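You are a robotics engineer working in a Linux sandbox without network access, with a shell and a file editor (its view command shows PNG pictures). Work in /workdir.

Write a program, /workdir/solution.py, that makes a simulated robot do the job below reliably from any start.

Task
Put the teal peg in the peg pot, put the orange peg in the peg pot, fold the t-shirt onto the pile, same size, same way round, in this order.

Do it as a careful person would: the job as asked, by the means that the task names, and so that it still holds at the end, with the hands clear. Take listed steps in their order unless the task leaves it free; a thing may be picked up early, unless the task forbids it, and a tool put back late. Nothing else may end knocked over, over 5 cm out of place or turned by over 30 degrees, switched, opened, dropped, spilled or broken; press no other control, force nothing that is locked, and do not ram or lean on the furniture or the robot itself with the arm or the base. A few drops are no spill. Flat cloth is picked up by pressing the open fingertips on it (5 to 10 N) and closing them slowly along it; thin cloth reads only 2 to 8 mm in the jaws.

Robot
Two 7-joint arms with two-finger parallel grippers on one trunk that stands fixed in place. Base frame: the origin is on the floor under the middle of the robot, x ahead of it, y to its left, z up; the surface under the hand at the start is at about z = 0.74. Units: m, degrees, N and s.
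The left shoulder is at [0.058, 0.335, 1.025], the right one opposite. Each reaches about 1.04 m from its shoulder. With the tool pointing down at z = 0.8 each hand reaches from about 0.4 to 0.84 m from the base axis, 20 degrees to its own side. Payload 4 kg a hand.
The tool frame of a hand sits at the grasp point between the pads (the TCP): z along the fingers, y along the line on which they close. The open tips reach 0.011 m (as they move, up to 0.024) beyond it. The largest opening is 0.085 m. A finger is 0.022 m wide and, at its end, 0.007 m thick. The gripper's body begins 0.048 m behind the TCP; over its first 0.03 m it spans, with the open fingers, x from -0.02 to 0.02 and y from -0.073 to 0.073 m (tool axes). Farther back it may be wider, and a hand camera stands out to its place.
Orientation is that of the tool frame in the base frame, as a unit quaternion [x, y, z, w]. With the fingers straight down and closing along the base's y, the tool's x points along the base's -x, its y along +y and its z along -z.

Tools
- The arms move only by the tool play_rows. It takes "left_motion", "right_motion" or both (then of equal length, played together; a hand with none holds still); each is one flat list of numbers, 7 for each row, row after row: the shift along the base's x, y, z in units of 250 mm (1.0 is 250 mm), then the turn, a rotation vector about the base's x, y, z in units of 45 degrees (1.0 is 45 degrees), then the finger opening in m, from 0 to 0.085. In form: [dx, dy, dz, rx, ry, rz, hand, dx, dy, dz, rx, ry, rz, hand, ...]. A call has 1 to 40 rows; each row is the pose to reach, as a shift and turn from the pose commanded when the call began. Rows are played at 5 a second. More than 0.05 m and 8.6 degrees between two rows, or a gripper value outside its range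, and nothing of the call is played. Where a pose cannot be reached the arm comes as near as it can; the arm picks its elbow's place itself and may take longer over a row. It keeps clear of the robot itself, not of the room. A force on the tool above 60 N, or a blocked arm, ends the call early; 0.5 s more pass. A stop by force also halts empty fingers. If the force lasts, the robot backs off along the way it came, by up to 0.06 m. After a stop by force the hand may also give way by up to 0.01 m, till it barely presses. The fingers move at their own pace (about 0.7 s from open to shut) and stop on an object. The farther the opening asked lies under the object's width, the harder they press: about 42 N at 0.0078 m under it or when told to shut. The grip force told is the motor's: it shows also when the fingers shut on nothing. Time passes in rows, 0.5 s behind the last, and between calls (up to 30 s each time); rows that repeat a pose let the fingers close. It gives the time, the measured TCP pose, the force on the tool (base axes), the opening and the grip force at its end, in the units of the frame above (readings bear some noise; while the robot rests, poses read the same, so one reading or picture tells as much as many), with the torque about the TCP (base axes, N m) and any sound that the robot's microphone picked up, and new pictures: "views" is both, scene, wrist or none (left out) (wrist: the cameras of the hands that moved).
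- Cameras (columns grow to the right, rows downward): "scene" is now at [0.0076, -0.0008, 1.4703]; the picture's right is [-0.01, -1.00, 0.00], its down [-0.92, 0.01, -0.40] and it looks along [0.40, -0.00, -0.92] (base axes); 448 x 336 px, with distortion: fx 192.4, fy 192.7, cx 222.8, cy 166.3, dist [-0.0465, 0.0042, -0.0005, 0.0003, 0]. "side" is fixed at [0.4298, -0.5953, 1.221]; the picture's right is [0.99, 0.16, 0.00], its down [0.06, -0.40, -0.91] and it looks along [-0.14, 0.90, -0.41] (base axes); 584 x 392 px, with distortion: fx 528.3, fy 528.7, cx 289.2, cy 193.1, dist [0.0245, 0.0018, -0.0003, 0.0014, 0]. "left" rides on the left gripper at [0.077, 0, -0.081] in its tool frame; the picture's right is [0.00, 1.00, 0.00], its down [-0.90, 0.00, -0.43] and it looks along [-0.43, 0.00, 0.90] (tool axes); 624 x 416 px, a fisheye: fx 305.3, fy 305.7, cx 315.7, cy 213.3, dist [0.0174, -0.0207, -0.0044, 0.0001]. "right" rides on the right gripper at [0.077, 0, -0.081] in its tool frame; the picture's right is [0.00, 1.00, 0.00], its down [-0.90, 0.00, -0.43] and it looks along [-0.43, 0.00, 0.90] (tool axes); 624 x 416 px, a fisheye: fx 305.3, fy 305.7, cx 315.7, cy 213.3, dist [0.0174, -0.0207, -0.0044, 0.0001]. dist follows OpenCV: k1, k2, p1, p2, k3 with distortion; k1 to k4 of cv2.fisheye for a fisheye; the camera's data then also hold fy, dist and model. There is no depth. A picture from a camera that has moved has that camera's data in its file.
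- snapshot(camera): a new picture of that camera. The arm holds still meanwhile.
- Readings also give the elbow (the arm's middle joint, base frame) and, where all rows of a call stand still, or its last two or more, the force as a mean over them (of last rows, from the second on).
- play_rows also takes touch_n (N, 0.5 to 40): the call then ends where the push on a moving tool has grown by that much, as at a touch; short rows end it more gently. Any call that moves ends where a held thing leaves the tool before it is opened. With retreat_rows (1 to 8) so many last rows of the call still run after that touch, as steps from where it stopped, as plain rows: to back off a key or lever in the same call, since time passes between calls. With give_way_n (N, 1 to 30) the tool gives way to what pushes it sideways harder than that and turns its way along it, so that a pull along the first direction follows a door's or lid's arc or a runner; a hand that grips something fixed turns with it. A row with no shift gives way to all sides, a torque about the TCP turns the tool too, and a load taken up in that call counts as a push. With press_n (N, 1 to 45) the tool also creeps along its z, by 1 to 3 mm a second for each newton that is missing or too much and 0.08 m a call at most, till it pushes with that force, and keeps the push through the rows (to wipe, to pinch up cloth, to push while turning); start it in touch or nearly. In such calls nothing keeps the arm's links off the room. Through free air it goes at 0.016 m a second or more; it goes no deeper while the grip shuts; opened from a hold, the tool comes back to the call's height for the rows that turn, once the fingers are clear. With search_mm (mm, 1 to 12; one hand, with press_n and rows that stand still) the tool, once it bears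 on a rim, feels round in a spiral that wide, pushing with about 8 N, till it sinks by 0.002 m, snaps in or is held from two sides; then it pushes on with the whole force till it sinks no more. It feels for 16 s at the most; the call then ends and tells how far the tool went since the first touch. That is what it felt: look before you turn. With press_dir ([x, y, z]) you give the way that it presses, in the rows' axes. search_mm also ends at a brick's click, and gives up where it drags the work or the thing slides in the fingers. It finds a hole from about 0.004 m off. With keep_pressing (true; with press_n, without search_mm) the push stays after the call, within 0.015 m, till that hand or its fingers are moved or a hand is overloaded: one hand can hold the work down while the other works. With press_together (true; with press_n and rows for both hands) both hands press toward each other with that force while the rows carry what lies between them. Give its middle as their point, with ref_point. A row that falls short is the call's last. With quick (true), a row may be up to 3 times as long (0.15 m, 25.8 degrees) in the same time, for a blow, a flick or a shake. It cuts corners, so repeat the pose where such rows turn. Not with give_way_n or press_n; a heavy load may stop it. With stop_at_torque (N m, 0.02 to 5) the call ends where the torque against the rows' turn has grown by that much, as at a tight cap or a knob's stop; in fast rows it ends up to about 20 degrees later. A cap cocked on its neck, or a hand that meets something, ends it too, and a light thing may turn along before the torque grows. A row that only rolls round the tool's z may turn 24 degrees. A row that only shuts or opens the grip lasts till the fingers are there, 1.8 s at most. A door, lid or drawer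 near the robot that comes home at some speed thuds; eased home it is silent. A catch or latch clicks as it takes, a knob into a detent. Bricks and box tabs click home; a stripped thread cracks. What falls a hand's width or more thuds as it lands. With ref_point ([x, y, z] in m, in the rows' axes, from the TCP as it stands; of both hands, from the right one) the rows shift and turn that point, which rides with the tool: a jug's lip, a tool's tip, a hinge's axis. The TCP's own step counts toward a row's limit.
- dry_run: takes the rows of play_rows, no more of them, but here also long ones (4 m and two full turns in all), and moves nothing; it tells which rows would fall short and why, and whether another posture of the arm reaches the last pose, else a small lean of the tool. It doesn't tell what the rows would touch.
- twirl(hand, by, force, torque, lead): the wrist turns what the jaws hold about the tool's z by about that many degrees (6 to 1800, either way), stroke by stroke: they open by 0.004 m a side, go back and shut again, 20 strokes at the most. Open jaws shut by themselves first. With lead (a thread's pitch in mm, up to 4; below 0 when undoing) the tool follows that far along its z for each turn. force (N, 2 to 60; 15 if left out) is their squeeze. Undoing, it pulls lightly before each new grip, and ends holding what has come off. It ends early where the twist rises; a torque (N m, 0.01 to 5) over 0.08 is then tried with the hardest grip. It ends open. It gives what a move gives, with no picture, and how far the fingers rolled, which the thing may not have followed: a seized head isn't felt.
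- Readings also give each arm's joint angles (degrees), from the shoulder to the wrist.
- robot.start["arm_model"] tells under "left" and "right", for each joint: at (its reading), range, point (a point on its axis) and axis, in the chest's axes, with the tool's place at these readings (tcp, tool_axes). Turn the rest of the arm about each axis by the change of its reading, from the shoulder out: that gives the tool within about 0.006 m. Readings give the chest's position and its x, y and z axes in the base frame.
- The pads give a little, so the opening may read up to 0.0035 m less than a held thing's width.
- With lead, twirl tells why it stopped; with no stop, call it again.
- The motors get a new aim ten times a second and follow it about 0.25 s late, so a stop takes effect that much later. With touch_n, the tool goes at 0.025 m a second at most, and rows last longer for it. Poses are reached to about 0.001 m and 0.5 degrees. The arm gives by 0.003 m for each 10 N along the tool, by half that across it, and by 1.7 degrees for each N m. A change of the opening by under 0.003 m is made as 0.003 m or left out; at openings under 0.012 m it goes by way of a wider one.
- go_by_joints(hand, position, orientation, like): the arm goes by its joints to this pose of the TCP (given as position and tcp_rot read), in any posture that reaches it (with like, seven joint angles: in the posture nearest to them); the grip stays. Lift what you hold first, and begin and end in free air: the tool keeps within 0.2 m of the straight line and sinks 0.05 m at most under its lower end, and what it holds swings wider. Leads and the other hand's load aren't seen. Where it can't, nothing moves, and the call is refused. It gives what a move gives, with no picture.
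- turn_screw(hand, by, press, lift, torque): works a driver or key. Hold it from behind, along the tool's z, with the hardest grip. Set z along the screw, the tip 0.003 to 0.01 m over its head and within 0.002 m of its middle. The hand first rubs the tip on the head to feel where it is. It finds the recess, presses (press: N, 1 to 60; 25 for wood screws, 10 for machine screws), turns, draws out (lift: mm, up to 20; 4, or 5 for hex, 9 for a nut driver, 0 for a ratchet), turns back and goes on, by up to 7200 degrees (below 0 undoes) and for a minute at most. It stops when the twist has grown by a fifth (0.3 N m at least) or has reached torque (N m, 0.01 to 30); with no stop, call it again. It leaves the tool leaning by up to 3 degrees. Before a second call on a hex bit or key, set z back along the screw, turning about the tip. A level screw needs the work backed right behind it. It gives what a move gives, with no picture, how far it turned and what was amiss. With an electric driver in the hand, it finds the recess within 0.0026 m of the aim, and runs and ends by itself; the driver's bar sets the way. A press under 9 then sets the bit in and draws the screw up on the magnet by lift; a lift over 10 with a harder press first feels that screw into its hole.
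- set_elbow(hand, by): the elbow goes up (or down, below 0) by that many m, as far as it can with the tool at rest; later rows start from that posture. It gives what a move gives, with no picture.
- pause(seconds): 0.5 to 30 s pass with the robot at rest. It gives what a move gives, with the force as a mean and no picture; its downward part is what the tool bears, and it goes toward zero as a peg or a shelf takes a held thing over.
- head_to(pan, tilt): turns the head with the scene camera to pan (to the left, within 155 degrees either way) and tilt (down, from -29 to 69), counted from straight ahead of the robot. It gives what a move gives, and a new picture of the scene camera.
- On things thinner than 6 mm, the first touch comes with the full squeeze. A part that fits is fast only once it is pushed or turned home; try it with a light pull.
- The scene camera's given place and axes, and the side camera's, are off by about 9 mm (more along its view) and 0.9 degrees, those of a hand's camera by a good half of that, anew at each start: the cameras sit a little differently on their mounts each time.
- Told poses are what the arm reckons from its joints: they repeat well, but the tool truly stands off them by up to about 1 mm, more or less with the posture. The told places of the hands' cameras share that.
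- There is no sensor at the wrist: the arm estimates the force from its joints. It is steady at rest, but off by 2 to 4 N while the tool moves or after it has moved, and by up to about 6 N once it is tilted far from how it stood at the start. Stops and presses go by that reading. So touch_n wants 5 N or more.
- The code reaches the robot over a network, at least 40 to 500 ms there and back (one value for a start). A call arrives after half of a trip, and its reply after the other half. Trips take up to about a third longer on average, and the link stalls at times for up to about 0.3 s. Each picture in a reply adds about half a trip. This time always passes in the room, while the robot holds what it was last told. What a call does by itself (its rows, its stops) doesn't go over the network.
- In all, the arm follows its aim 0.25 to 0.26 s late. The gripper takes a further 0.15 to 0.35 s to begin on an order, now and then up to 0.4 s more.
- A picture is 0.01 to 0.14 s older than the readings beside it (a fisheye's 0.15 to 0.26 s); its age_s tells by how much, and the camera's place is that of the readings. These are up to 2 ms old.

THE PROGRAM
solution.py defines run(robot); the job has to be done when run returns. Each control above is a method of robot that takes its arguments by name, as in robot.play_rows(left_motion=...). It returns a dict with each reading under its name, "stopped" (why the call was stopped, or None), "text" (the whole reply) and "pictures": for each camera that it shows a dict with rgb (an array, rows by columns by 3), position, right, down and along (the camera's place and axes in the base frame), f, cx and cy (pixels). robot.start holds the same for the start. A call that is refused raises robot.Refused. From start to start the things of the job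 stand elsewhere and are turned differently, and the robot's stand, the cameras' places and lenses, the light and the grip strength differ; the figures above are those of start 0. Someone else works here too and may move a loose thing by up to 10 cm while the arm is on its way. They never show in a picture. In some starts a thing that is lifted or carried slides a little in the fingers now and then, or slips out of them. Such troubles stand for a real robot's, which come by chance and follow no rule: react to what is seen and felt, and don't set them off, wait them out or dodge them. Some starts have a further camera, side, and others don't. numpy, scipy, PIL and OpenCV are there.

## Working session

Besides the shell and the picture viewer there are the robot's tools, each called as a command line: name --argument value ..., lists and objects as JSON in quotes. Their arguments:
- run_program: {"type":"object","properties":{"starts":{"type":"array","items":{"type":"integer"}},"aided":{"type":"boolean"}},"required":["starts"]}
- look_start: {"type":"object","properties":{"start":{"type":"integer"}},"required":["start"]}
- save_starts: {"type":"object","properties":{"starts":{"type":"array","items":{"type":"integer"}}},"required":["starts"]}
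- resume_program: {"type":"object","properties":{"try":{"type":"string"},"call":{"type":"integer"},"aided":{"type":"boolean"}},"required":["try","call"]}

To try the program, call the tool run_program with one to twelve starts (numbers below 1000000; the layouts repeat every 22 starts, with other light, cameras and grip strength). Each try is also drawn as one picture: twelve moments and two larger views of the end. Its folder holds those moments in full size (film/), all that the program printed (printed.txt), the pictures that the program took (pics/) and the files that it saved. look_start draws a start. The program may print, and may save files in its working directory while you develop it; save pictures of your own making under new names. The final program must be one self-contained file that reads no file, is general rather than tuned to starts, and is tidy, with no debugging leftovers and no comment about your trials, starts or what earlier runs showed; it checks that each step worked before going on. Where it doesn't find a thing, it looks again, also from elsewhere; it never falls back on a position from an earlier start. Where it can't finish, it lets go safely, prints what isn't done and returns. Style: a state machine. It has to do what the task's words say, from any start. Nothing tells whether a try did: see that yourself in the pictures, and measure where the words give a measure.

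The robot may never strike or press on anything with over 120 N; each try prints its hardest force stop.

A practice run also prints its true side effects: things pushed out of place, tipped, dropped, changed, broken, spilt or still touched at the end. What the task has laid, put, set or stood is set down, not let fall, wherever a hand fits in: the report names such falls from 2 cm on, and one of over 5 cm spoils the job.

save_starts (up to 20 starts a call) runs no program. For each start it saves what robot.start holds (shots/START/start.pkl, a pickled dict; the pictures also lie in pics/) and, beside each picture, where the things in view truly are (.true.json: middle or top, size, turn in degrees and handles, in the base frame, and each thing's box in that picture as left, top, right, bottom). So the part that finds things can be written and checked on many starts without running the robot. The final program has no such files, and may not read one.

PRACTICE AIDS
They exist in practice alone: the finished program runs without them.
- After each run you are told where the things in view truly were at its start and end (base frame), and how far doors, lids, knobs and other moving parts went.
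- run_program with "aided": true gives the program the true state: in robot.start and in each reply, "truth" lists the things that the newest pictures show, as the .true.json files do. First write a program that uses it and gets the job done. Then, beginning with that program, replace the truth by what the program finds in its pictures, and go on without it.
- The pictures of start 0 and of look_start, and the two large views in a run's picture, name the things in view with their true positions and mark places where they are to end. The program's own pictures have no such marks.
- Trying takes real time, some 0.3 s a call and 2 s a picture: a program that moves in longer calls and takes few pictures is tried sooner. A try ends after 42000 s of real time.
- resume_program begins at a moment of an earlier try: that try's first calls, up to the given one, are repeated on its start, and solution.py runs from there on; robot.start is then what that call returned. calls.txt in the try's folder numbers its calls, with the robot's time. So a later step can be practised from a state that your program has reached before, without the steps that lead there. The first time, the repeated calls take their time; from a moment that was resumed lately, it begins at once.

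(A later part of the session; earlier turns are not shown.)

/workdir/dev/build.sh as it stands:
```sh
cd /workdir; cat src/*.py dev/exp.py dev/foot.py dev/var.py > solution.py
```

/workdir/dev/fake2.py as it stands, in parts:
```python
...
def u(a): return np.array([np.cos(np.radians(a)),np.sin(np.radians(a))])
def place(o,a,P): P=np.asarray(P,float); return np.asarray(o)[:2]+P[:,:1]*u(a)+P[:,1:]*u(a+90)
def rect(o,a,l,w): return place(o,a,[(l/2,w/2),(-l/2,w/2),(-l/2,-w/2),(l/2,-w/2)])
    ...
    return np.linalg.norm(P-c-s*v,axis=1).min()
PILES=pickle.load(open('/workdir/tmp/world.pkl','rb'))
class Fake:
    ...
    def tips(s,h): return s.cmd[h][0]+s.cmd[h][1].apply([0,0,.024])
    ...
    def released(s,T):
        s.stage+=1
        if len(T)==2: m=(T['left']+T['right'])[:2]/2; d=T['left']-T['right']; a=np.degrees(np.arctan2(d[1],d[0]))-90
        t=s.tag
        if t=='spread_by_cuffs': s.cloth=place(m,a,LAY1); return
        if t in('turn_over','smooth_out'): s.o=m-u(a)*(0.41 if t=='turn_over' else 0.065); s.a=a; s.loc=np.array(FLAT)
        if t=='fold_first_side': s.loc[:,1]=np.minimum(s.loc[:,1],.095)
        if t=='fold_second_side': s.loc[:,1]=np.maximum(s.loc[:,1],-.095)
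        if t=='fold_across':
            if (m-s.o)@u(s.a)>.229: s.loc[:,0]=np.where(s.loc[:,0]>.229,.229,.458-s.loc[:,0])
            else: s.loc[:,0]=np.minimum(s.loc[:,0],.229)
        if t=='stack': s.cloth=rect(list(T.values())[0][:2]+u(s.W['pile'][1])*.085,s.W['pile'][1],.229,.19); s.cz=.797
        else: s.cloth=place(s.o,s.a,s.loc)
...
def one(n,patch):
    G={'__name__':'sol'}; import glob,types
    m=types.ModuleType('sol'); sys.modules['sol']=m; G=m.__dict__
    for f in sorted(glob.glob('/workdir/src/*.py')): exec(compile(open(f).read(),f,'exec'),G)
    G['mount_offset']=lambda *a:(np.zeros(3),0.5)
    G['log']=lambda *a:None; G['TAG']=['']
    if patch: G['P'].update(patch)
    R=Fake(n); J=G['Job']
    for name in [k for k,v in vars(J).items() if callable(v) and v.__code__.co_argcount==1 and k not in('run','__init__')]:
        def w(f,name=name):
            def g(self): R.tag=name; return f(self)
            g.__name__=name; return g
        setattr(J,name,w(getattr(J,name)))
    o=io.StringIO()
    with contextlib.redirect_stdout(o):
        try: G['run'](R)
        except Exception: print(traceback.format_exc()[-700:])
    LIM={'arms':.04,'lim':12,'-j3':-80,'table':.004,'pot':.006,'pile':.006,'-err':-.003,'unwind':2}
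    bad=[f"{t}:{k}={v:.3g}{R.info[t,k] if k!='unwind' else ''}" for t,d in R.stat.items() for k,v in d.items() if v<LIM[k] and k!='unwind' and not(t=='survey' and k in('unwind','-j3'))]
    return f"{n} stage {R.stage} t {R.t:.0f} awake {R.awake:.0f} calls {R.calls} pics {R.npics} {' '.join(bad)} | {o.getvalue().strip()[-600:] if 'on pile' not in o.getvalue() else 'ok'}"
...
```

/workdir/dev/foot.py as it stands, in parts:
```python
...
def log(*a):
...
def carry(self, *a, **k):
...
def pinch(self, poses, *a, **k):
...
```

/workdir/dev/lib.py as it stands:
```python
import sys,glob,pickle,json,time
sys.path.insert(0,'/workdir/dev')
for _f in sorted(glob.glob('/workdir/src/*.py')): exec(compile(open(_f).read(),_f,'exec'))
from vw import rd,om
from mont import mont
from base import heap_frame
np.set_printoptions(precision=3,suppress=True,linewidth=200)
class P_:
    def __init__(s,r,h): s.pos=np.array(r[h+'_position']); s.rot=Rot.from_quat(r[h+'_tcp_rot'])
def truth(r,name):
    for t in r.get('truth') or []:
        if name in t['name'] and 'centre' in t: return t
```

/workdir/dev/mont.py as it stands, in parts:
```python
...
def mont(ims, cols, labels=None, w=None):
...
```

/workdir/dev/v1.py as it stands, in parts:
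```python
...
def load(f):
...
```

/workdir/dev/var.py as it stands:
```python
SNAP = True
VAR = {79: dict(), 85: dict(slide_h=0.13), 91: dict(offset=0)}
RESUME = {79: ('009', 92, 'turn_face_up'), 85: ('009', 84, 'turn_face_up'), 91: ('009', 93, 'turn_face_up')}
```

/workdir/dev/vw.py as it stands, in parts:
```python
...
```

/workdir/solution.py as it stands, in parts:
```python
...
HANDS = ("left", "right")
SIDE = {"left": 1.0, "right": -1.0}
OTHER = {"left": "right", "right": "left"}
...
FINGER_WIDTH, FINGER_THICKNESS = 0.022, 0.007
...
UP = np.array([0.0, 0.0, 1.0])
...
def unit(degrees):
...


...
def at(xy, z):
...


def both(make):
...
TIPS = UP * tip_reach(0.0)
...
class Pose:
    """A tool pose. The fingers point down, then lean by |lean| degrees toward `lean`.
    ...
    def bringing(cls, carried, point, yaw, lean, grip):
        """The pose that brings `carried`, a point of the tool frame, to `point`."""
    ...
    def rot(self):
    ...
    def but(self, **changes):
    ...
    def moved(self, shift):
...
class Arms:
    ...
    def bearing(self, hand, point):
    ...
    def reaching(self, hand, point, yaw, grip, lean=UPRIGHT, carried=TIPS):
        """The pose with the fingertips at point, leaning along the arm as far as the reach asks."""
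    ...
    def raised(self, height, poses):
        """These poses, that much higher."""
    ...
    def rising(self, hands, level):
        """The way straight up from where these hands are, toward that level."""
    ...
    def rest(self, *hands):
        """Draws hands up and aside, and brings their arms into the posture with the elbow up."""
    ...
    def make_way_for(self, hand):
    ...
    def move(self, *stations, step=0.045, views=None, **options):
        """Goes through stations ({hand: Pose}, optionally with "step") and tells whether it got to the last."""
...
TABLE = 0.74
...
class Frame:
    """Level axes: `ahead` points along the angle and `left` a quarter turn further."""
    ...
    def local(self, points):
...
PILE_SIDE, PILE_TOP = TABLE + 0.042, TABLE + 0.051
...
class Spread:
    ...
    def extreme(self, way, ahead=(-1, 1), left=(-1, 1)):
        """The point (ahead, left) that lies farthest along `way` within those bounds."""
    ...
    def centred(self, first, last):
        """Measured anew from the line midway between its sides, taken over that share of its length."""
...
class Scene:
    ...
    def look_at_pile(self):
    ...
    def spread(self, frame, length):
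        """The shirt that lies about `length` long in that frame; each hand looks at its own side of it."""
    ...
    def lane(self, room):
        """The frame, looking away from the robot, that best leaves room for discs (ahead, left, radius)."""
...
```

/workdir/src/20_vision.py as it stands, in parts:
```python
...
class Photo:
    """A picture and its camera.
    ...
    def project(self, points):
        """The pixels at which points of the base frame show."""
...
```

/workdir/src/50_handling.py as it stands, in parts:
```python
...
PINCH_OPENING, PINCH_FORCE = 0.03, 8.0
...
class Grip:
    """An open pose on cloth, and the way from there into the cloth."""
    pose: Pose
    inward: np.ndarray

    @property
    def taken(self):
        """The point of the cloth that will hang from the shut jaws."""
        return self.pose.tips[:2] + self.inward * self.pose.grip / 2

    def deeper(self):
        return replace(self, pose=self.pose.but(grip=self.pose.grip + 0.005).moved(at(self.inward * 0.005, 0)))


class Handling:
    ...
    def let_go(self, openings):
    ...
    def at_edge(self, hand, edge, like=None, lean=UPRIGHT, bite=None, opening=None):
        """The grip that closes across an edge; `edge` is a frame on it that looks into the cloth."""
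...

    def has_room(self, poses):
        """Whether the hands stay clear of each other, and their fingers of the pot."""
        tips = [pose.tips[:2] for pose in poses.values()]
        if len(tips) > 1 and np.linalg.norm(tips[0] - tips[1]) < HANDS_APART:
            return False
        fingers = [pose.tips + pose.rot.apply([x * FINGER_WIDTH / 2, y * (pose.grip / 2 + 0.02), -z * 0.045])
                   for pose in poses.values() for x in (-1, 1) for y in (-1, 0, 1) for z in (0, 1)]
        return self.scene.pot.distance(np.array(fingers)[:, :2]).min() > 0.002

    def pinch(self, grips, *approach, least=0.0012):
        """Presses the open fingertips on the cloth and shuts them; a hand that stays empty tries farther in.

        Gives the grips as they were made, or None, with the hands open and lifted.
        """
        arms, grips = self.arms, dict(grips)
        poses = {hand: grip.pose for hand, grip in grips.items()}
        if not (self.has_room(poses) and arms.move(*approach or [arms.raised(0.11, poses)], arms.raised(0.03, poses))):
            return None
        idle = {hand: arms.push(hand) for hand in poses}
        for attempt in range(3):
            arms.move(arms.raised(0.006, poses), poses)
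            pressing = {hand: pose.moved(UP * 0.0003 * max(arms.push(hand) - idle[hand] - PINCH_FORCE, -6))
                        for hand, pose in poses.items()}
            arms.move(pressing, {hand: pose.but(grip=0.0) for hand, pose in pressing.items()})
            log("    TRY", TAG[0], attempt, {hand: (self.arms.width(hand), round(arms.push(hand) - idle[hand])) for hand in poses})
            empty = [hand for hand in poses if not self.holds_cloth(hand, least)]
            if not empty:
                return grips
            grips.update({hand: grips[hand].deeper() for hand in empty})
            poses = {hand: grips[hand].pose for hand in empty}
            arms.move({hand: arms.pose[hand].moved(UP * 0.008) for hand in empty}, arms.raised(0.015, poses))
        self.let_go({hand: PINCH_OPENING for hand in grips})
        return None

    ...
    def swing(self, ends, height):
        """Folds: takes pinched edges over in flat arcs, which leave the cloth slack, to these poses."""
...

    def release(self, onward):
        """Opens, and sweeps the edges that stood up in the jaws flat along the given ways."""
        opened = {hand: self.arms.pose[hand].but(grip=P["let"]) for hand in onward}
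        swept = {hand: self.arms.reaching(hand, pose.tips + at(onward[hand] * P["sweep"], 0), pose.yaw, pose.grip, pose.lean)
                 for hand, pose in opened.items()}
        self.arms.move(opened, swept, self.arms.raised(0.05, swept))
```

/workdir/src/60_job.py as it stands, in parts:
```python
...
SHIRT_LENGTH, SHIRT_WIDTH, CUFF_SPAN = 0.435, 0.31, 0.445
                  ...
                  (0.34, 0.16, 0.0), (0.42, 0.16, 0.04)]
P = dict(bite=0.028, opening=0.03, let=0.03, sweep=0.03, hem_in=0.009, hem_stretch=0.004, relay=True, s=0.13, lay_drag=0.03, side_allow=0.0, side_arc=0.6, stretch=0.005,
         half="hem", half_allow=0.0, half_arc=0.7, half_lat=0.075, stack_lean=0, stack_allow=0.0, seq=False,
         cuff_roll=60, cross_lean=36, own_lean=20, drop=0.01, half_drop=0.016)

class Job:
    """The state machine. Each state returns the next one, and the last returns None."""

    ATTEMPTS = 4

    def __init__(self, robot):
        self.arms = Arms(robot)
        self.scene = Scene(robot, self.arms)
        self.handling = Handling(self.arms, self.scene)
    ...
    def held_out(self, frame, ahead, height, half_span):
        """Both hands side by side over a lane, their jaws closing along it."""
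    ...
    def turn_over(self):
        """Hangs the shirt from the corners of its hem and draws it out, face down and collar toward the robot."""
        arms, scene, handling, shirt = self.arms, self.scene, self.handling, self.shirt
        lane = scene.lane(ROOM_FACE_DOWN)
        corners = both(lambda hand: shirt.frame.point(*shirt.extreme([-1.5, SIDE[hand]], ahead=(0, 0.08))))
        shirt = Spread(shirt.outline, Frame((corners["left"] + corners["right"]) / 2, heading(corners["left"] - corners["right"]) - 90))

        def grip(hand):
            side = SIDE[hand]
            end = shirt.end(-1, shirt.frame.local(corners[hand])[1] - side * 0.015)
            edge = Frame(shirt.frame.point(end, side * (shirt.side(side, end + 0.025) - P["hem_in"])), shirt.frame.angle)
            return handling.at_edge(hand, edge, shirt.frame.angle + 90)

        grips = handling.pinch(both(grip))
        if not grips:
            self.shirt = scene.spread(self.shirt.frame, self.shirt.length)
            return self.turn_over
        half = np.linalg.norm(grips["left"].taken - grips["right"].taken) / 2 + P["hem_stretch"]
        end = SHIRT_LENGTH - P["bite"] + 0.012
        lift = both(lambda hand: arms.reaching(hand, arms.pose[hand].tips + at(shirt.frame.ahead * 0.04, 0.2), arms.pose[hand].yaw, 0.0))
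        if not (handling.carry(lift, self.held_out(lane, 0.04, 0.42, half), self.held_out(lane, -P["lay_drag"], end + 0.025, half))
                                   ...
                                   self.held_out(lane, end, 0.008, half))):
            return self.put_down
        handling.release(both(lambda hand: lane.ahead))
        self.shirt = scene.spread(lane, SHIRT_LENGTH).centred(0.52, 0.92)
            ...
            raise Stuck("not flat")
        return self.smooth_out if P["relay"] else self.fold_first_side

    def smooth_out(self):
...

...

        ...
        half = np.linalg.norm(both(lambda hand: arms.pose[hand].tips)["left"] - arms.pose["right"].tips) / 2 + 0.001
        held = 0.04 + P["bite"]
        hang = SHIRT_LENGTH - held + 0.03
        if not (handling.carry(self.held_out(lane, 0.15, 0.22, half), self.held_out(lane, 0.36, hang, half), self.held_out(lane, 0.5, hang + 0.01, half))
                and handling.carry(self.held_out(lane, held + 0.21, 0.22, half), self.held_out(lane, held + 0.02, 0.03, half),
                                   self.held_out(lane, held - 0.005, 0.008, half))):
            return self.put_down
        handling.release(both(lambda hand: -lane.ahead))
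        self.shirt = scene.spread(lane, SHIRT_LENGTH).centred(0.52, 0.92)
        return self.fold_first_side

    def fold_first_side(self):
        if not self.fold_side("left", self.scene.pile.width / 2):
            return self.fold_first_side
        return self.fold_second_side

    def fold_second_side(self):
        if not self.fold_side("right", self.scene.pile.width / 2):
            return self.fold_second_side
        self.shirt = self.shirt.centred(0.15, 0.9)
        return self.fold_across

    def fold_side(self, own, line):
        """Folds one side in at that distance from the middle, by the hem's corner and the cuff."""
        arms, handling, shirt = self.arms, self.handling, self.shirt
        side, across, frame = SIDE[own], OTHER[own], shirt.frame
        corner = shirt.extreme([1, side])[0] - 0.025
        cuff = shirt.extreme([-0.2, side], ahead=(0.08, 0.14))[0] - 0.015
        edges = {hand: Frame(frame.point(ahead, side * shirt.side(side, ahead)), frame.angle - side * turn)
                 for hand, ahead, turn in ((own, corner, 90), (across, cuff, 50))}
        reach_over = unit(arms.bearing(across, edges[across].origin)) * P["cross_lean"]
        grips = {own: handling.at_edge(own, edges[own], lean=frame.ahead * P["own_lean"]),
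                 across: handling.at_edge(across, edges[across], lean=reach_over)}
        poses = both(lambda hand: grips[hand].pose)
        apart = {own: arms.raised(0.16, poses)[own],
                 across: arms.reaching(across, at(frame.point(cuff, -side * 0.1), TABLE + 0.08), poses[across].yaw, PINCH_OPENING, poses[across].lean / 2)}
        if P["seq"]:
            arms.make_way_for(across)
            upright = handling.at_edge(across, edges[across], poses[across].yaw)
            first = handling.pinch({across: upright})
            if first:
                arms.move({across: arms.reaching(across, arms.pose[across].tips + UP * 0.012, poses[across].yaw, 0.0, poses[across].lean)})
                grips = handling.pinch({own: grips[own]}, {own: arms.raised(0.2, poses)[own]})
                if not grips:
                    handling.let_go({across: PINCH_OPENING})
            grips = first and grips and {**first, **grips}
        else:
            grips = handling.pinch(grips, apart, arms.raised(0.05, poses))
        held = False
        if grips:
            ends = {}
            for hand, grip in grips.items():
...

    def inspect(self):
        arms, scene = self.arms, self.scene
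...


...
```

View /workdir/tmp/a.png

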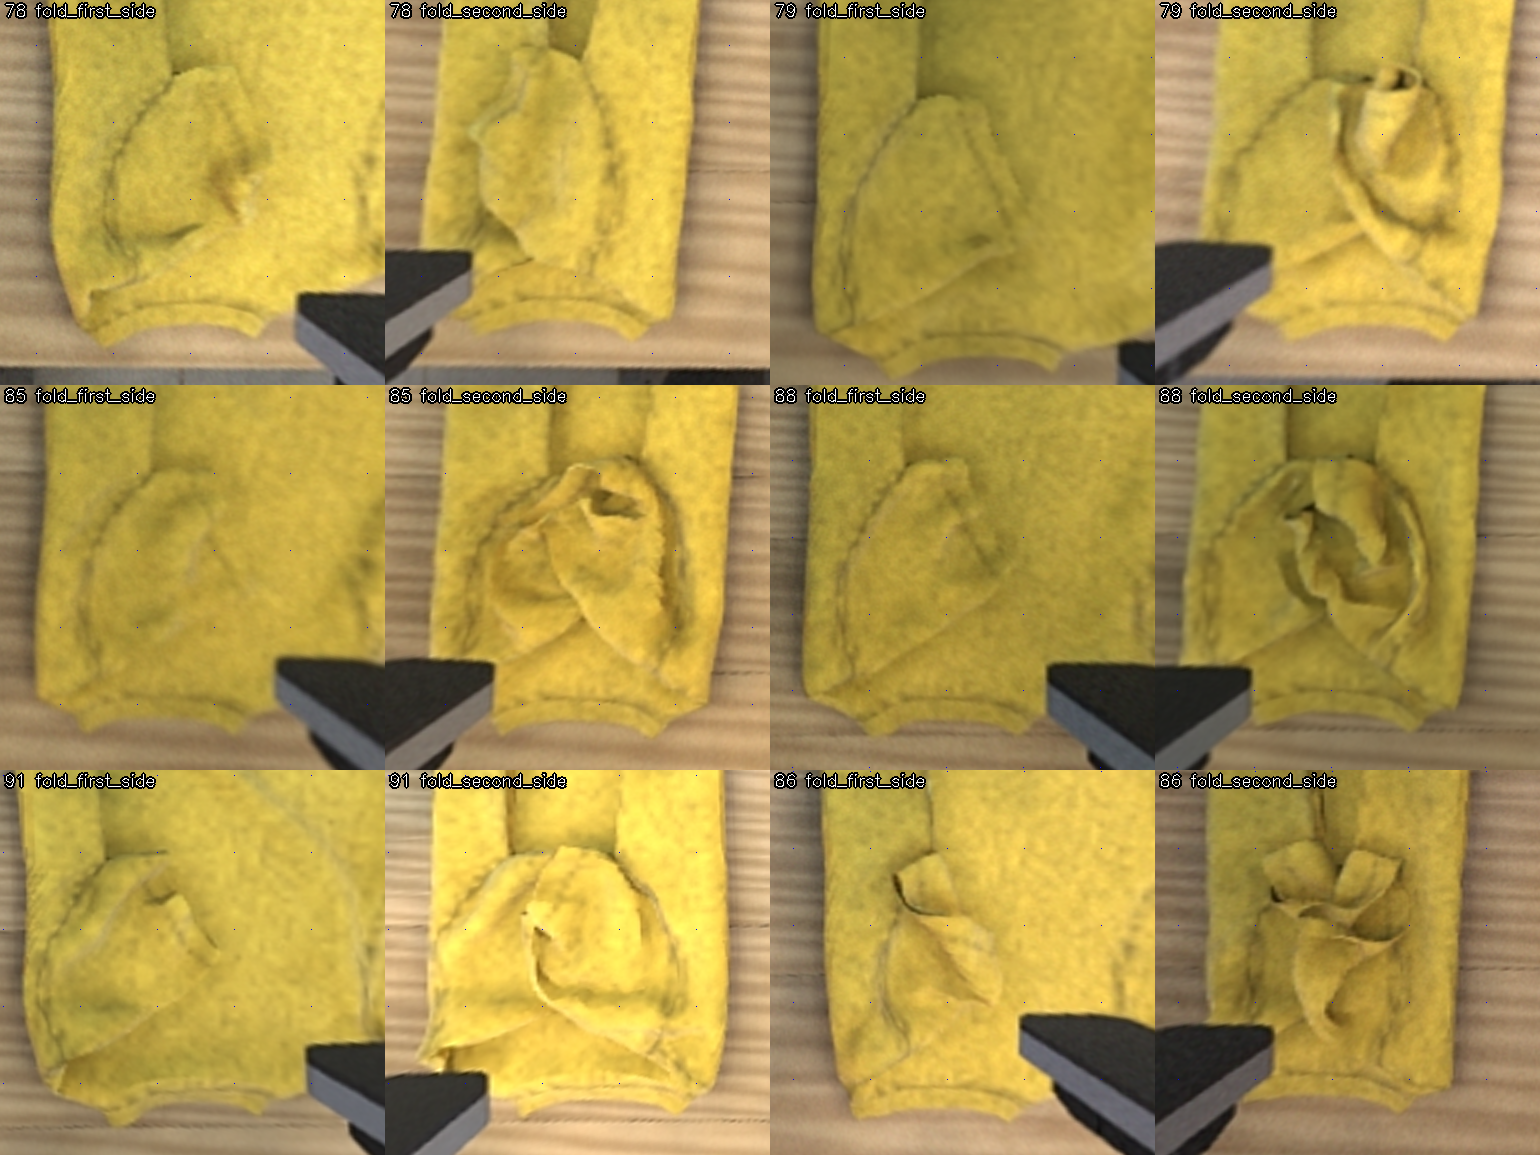

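```bash
cd /workdir; cat > tmp/c.py <<'E'
import sys; sys.path.insert(0,'/workdir/dev')
from lib import *
ims=[];lab=[]
tag=sys.argv[1]
for n in eval(sys.argv[2]):
    for f in sorted(glob.glob(f'/workdir/runs/{sys.argv[3]}_start{n}/r*_{tag}*.pkl')):
        r=pickle.load(open(f,'rb'))
        if 'side' not in r['pictures']: continue
        ph=Photo(r['pictures']['side']); s=truth(r,'yellow')
        if not s: continue
        c=np.array(s['neck']) if tag=='smooth' else np.array(s['centre']); u,v=ph.project(c).astype(int); h=int(0.17*ph.data['f']/np.linalg.norm(c-ph.position))
        im=cv2.copyMakeBorder(np.ascontiguousarray(ph.data['rgb'][...,::-1]),900,900,900,900,cv2.BORDER_CONSTANT)[900+v-h*2//3:900+v+h*2//3,900+u-h:900+u+h]
        if im.size and im.mean()>40: ims.append(im); lab.append(f"{n} {f.split('/')[-1][1:12]} {s['neck'][2]}")
cv2.imwrite('/workdir/tmp/a.png',mont(ims,4,lab,380))
E
python3 tmp/c.py smooth "[78,79,81,83,89,91]" 009; grep -E "spread \{" runs/009_start8[36]/log.txt | cut -c1-140 | sed -n '5,6p;10,11p'
```

```text
runs/009_start83/log.txt:    spread {'origin': [0.433, -0.1438], 'angle': -0.3} len 0.448 area 0.0795
runs/009_start83/log.txt:    spread {'origin': [0.6623, -0.1395], 'angle': -2.9} len 0.238 area 0.041
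runs/009_start86/log.txt:    spread {'origin': [0.4236, -0.1104], 'angle': -0.0} len 0.442 area 0.0722
runs/009_start86/log.txt:    spread {'origin': [0.6532, -0.0998], 'angle': -1.9} len 0.221 area 0.0376
```

View /workdir/tmp/a.png

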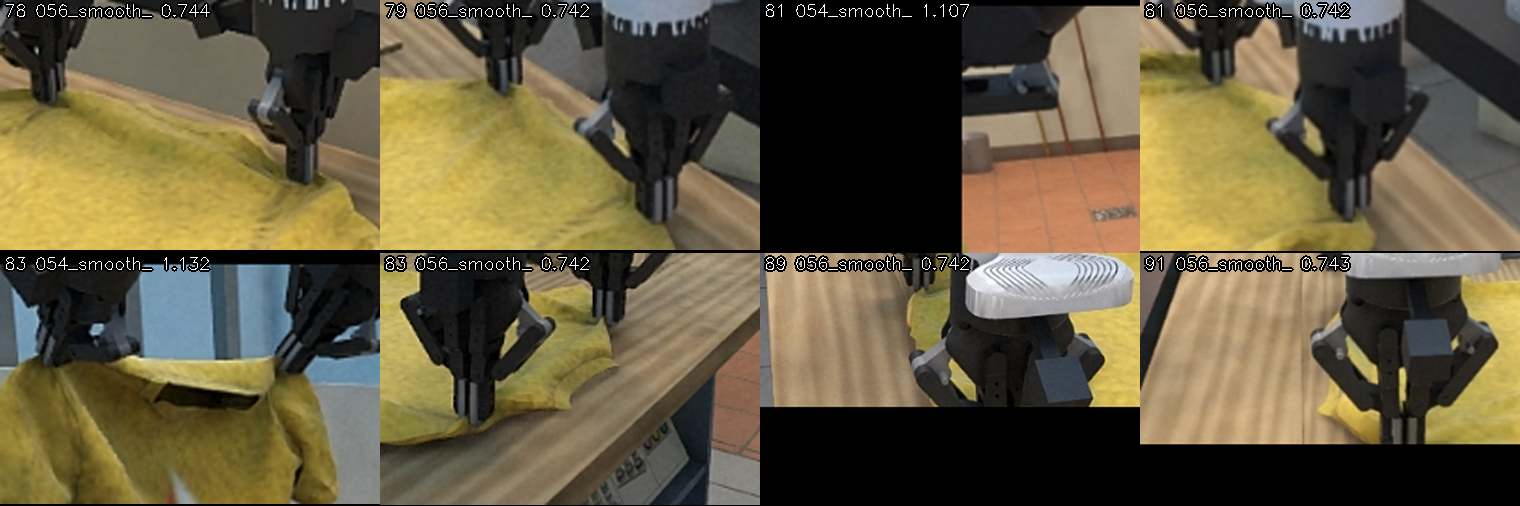

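```bash
cd /workdir; cp -r src old/src_009; python3 - <<'E'
import re
p='/workdir/src/50_handling.py'; s=open(p).read()
s=s.replace('''    """An open pose on cloth, and the way from there into the cloth."""
    pose: Pose
    inward: np.ndarray
''','''    """An open pose on cloth, and the way from there into the cloth.

    A scooping hand goes that way while it shuts, so that its inner finger stays in place.
    """
    pose: Pose
    inward: np.ndarray
    scoops: bool = False
''')
s=s.replace('''    def deeper(self):''','''    def shut(self, pose):
        across = pose.rot.apply([0, pose.grip / 2, 0])
        return pose.but(grip=0.0).moved(at(self.inward * pose.grip / 2, -abs(across[2])) * self.scoops)

    def deeper(self):''')
s=s.replace('''            arms.move(pressing, {hand: pose.but(grip=0.0) for hand, pose in pressing.items()})
''','''            shut = {hand: grips[hand].shut(pose) for hand, pose in pressing.items()}
            arms.move(pressing, shut, *[shut] * 2 * grips[next(iter(shut))].scoops, step=0.005)
''')
s=s.replace('''    def has_room(self, poses):''','''    def around_edge(self, hand, edge):
        """The grip that takes all layers of a thick edge; it leans so that its outer finger is the lower."""
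        opening, tilt = P["scoop_open"], P["scoop_lean"]
        pose = self.at_edge(hand, edge, bite=P["scoop_bite"], opening=opening).pose
        rise = (opening / 2 + FINGER_THICKNESS) * math.sin(math.radians(tilt))
        return Grip(Pose.bringing(TIPS, pose.tips + UP * rise, pose.yaw, pose.lean + edge.ahead * tilt, opening), edge.ahead, True)

    def has_room(self, poses):''')
s=s.replace('''    def release(self, onward):
        """Opens, and sweeps the edges that stood up in the jaws flat along the given ways."""
        opened = {hand: self.arms.pose[hand].but(grip=P["let"]) for hand in onward}
        swept = {hand: self.arms.reaching(hand, pose.tips + at(onward[hand] * P["sweep"], 0), pose.yaw, pose.grip, pose.lean)
                 for hand, pose in opened.items()}
        self.arms.move(opened, swept, self.arms.raised(0.05, swept))
''','''    def release(self, sweeps):
        """Opens, and sweeps the edges that stood up in the jaws flat by these shifts."""
        opened, swept = {}, {}
        for hand, sweep in sweeps.items():
            pose = self.arms.pose[hand].but(grip=P["let"])
            opened[hand] = pose = pose.moved(UP * abs(pose.rot.apply([0, pose.grip / 2, 0])[2]))
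            swept[hand] = self.arms.reaching(hand, pose.tips + sweep, pose.yaw, pose.grip, pose.lean)
        self.arms.move(opened, swept, self.arms.raised(0.05, swept))
''')
open(p,'w').write(s)

p='/workdir/src/60_job.py'; s=open(p).read()
a=s.index('P = dict('); b=s.index('class Job')
s=s[:a]+'''P = dict(bite=0.027, opening=0.03, let=0.03, hem_bite=0.034, hem_in=0.009, hem_stretch=0.004, s=0.13, sh_bite=0.024, late=False, lay_drag=0.03,
         line_cuff=-0.003, line_hem=-0.010, side_arc=0.6, stretch=0.005, cuff_roll=60, cross_lean=36, own_lean=20, drop=0.01, drop2=0.022, end_lean=0.3,
         cuff_bite=0.028, cuff_open=0.03, cuff_sweep=0.03, half_allow=0.0, half_arc=0.7, half_lat=0.075, half_bite=0.036, half_open=0.04, half_drop=0.026, half_sweep=0.02,
         scoop_open=0.045, scoop_bite=0.028, scoop_lean=10, sl=0.13, sr=0.13, k=1.3)


'''+s[b:]
s=s.replace('''            return handling.at_edge(hand, edge, shirt.frame.angle + 90)

        grips = handling.pinch(both(grip))
        if not grips:
            self.shirt = scene.spread(self.shirt''','''            return handling.at_edge(hand, edge, shirt.frame.angle + 90, bite=P["hem_bite"])

        grips = handling.pinch(both(grip))
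        if not grips:
            self.shirt = scene.spread(self.shirt''')
s=s.replace('end = SHIRT_LENGTH - P["bite"] + 0.012','end = SHIRT_LENGTH - P["hem_bite"] + 0.012')
s=s.replace('handling.release(both(lambda hand: lane.ahead))','handling.release(both(lambda hand: at(lane.ahead * 0.03, 0)))')
s=s.replace('return self.smooth_out if P["relay"] else self.fold_first_side','return self.smooth_out')
s=s.replace('''            return handling.at_edge(hand, edge, shirt.frame.angle + 90)

        grips = handling.pinch(both(grip))
        if not grips:
            self.shirt = scene.spread(shirt.frame''','''            return handling.at_edge(hand, edge, shirt.frame.angle + 90, bite=P["sh_bite"])

        grips = handling.pinch(both(grip))
        if not grips:
            self.shirt = scene.spread(shirt.frame''')
s=s.replace('held = 0.04 + P["bite"]','held = 0.04 + P["sh_bite"]')
s=s.replace('''                and handling.carry(self.held_out(lane, held + 0.21, 0.22, half), self.held_out(lane, held + 0.02, 0.03, half),
                                   self.held_out(lane, held - 0.005, 0.008, half))):
            return self.put_down
        handling.release(both(lambda hand: -lane.ahead))
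''','''                and handling.carry(self.held_out(lane, held + 0.21, 0.22, half), self.held_out(lane, *((held - 0.008, 0.05) if P["late"] else (held + 0.02, 0.03)), half),
                                   self.held_out(lane, held - 0.005, 0.008, half))):
            return self.put_down
        handling.release(both(lambda hand: at(lane.ahead * -0.015, 0.008)))
''')
a=s.index('    def fold_first_side'); b=s.index('    def inspect')
s=s[:a]+'''    def fold_first_side(self):
        if not self.fold_side("left", P["drop"]):
            return self.fold_first_side
        return self.fold_second_side

    def fold_second_side(self):
        if not self.fold_side("right", P["drop2"]):
            return self.fold_second_side
        self.shirt = self.shirt.centred(0.15, 0.9)
        return self.fold_across

    def fold_side(self, own, cuff_height):
        """Folds one side in to the width of those on the pile, by the hem's corner and the cuff."""
        arms, handling, shirt = self.arms, self.handling, self.shirt
        side, across, frame = SIDE[own], OTHER[own], shirt.frame
        corner = shirt.extreme([1, side])[0] - 0.025
        cuff = shirt.extreme([-0.2, side], ahead=(0.08, 0.14))[0] - 0.015
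        edges = {hand: Frame(frame.point(ahead, side * shirt.side(side, ahead)), frame.angle - side * turn)
                 for hand, ahead, turn in ((own, corner, 90), (across, cuff, 50))}
        reach_over = unit(arms.bearing(across, edges[across].origin)) * P["cross_lean"]
        leaning = handling.at_edge(across, edges[across], lean=reach_over).pose
        arms.make_way_for(across)
        grips = handling.pinch({across: handling.at_edge(across, edges[across], leaning.yaw, bite=P["cuff_bite"], opening=P["cuff_open"])})
        held = False
        if grips:
            arms.move({across: arms.reaching(across, arms.pose[across].tips + UP * 0.012, leaning.yaw, 0.0, leaning.lean)})
            grip = handling.at_edge(own, edges[own], lean=frame.ahead * P["own_lean"])
            grips.update(handling.pinch({own: grip}, arms.raised(0.2, {own: grip.pose})) or {})
            if own in grips:
                ends = {}
                for hand, line, stretch, height, yaw, lean in (
                        (own, P["line_hem"], P["stretch"], P["drop"], grip.pose.yaw, grip.pose.lean),
                        (across, P["line_cuff"], -P["stretch"], cuff_height, leaning.yaw - side * P["cuff_roll"], leaning.lean * P["end_lean"])):
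                    ahead, left = frame.local(grips[hand].taken)
                    point = at(frame.point(ahead + stretch, side * (self.scene.pile.width + 2 * line) - left), TABLE + height)
                    ends[hand] = arms.reaching(hand, point, yaw, 0.0, lean)
                held = handling.swing(ends, P["side_arc"])
                handling.release({own: at(-side * frame.left * 0.03, 0), across: at(-side * frame.left * P["cuff_sweep"], 0)})
            else:
                handling.let_go({across: PINCH_OPENING})
        arms.move({**arms.rising([own], 0.92),
                   across: arms.reaching(across, at(frame.point(cuff, -side * 0.1), TABLE + 0.1), leaning.yaw, PINCH_OPENING, leaning.lean / 2)})
        self.shirt = self.scene.spread(frame, shirt.length)
        return held

    def fold_across(self):
        """Folds the collar's half over the hem's half, to the length of those on the pile."""
        arms, handling, shirt = self.arms, self.handling, self.shirt
        frame, length = shirt.frame, self.scene.pile.length

        def grip(hand):
            left = SIDE[hand] * P["half_lat"]
            return handling.at_edge(hand, Frame(frame.point(shirt.end(-1, left), left), frame.angle), frame.angle + 90,
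                                    -SIDE[hand] * frame.left * 12, P["half_bite"], P["half_open"])

        def end(hand):
            ahead, left = frame.local(grips[hand].taken)
            point = at(frame.point(2 * length - ahead - P["half_allow"], left), TABLE + P["half_drop"])
            return arms.reaching(hand, point, grips[hand].pose.yaw, 0.0, grips[hand].pose.lean)

        grips = handling.pinch(both(grip))
        held = False
        if grips:
            held = handling.swing(both(end), P["half_arc"])
            handling.release(both(lambda hand: at(frame.ahead * P["half_sweep"], 0)))
        if not held:
            self.shirt = self.scene.spread(frame, shirt.length).centred(0.15, 0.9)
            return self.fold_across
        self.shirt = self.scene.spread(Frame(frame.point(length, 0), frame.angle), length).centred(0.15, 0.8)
        return self.stack

    def stack(self):
        """Takes the folded shirt by both its sides and carries it, level, onto the pile."""
        arms, scene, handling, shirt = self.arms, self.scene, self.handling, self.shirt
        scene.look_at_pile()
        pile, frame = scene.pile, shirt.frame
        along = {"left": P["sl"], "right": P["sr"]}
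        grips = handling.pinch(both(lambda hand: handling.around_edge(hand, Frame(
            frame.point(along[hand], SIDE[hand] * shirt.side(SIDE[hand], along[hand])), frame.angle - 90 * SIDE[hand]))))
        if not grips:
            self.shirt = scene.spread(frame, shirt.length)
            return self.stack
        taken = dict(arms.pose)

        def holding(place, ahead, height, hands=HANDS):
            return {hand: arms.reaching(hand, at(place.point(*frame.local(taken[hand].tips[:2]) + [ahead, 0]), height),
                                        taken[hand].yaw + place.angle - frame.angle, 0.0, -SIDE[hand] * place.left * P["scoop_lean"])
                    for hand in hands}

        middle = (along["left"] + along["right"]) / 2
        droop = 0.75 * max(middle, shirt.length - middle) + 0.02
        lead = P["k"] * (0.105 - middle)
        goal = Frame(pile.frame.point(-shirt.length / 2, 0), pile.frame.angle)
        for short in np.arange(0, 0.2, 0.005):
            near = Frame(goal.origin - short * unit(arms.bearing("left", goal.origin)), goal.angle)
            try:
                down = [holding(near, lead * share, PILE_TOP + height) for share, height in
                        ((1, droop), (0.55, 0.6 * droop), (0.15, 0.27 * droop), (0, 0.013))]
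            except Stuck:
                continue
            if np.linalg.norm(down[-1]["left"].lean) < 70:
                break
        log("    SHORT", short, [np.round(station["left"].lean) for station in down])
        over = [holding(Frame(frame.origin + (near.origin - frame.origin) * t, frame.angle + (near.angle - frame.angle) * t), lead * t, PILE_TOP + droop)
                for t in (0, 0.25, 0.5, 0.75)]
        if not (handling.carry(*over, down[0], step=0.035) and handling.carry(*down[1:], step=0.02)):
            return self.put_down
        handling.release({"left": at(goal.left * 0.015, 0) - 0.03 * arms.pose["left"].fingers})
        if short > 0.01:
            handling.carry(holding(near, 0, PILE_TOP + 0.03, ["right"]), holding(goal, 0, PILE_TOP + 0.03, ["right"]),
                           holding(goal, 0, PILE_TOP + 0.013, ["right"]), step=0.02)
        handling.release({"right": at(goal.left * -0.015, 0) - 0.03 * arms.pose["right"].fingers})
        arms.rest("left")
        return self.inspect

'''+s[b:]
open(p,'w').write(s)

p='/workdir/dev/fake2.py'; s=open(p).read()
s=s.replace("""        if t=='stack': s.cloth=rect(list(T.values())[0][:2]+u(s.W['pile'][1])*.085,s.W['pile'][1],.229,.19); s.cz=.797""","""        if t=='stack': s.cloth=rect(*s.W['pile'],.229,.19); s.cz=.797""")
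s=s.replace("G['log']=lambda *a:None","G['log']=lambda *a:print(*a) if 'SHORT' in a[0] else None")
s=s.replace("""if 'on pile' not in o.getvalue() else 'ok'}\"""","""if 'on pile' not in o.getvalue() else 'ok '+o.getvalue().split('on pile')[0].strip().replace('array','')}\"""")
open(p,'w').write(s)
import pickle,numpy as np
W=pickle.load(open('/workdir/tmp/world.pkl','rb')); print(W[12]['pile'])
E
echo 'cd /workdir; cat src/*.py dev/foot.py dev/var.py > solution.py' > dev/build.sh
timeout 560 python3 dev/fake2.py "[4,5,6,7,8,9,10,11,12,13,15,16]" | cut -c1-520
```

```text
(array([ 0.81687971, -0.54362719]), 8.2610445022583)
4 stage 8 t 253 awake 85 calls 95 pics 23  | ok SHORT 0.0 [([ 17., -38.]), ([ 18., -38.]), ([ 18., -38.]), ([ 17., -36.])]
5 stage 8 t 249 awake 85 calls 94 pics 23 put_teal_peg:pot=0.00461(c14 [0.55 0.27 0.77] [ 0.35 -0.52  1.06]) spread_by_cuffs:-j3=-103(c32 [0.29 0.16 1.11] [ 0.3  -0.26  1.11]) turn_over:-j3=-97.3(c40 [0.28 0.11 1.2 ] [ 0.28 -0.2   1.2 ]) | ok SHORT 0.0 [([ 10., -21.]), ([  9., -20.]), ([  9., -20.]), ([ 10., -20.])]
6 stage 8 t 255 awake 85 calls 97 pics 23 put_orange_peg:lim=5.1(c20 [  39   32  -12  139   45   25 -170] [-33   6   0  98   0  76   1]) | ok SHORT 0.0 [([  9., -30.]), ([  9., -30.]), ([ 10., -31.]), ([ 10., -31.])]
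7 stage 8 t 253 awake 85 calls 96 pics 23  | ok SHORT 0.0 [([ 19., -48.]), ([ 21., -50.]), ([ 22., -51.]), ([ 23., -53.])]
8 stage 8 t 252 awake 85 calls 95 pics 23  | ok SHORT 0.0 [([ 15., -37.]), ([ 16., -37.]), ([ 17., -38.]), ([ 17., -38.])]
9 stage 8 t 259 awake 85 calls 96 pics 23 stack:-j3=-81.7(c92 [0.41 0.31 1.05] [ 0.67 -0.64  0.91]) | ok SHORT 0.0 [([ 31., -53.]), ([ 32., -54.]), ([ 35., -57.]), ([ 37., -59.])]
10 stage 8 t 255 awake 86 calls 95 pics 23  | ok SHORT 0.0 [([ 22., -40.]), ([ 22., -38.]), ([ 22., -38.]), ([ 21., -36.])]
11 stage 8 t 259 awake 87 calls 97 pics 23  | ok SHORT 0.075 [([ 18., -56.]), ([ 20., -58.]), ([ 22., -61.]), ([ 24., -65.])]
12 stage 8 t 265 awake 88 calls 96 pics 23  | ok SHORT 0.1 [([ 37., -48.]), ([ 39., -49.]), ([ 42., -52.]), ([ 43., -53.])]
13 stage 8 t 255 awake 85 calls 95 pics 23  | ok SHORT 0.0 [([ 14., -30.]), ([ 15., -30.]), ([ 15., -30.]), ([ 15., -30.])]
15 stage 8 t 262 awake 86 calls 97 pics 23  | ok SHORT 0.01 [([ 33., -55.]), ([ 34., -56.]), ([ 35., -56.]), ([ 36., -57.])]
16 stage 8 t 251 awake 84 calls 94 pics 23  | ok SHORT 0.0 [([ 21., -42.]), ([ 23., -43.]), ([ 23., -43.]), ([ 24., -44.])]
```

```bash
cd /workdir; cat > dev/var.py <<'E'
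SNAP = True
RESUME = {}
def _s(l, r=None): return dict(sl=l, sr=r or l)
_c1 = dict(end_lean=1.0, cuff_sweep=0.015); _c2 = dict(cuff_bite=0.03, cuff_open=0.045); _c3 = dict(drop2=0.032)
VAR = {92: dict(**_s(.155), late=True), 93: dict(**_s(.13), **_c1), 94: dict(**_s(.115), **_c2, late=True), 95: dict(**_s(.08), **_c3),
       96: dict(**_s(.155), **_c1, **_c2, half_lat=0.068), 97: dict(**_s(.13), late=True, half_sweep=0.0), 98: dict(**_s(.06, .16), **_c1, late=True),
       99: dict(**_s(.06, .14), **_c2), 100: dict(**_s(.10), **_c3, **_c1, late=True), 101: dict(**_s(.175), **_c2, **_c3, half_arc=0.85),
       103: dict(**_s(.13), scoop_bite=0.02, half_arc=0.55, late=True), 104: dict(**_s(.14), scoop_lean=18, half_bite=0.028, half_open=0.03)}
E
sh dev/build.sh
```

```text
(no output)
```

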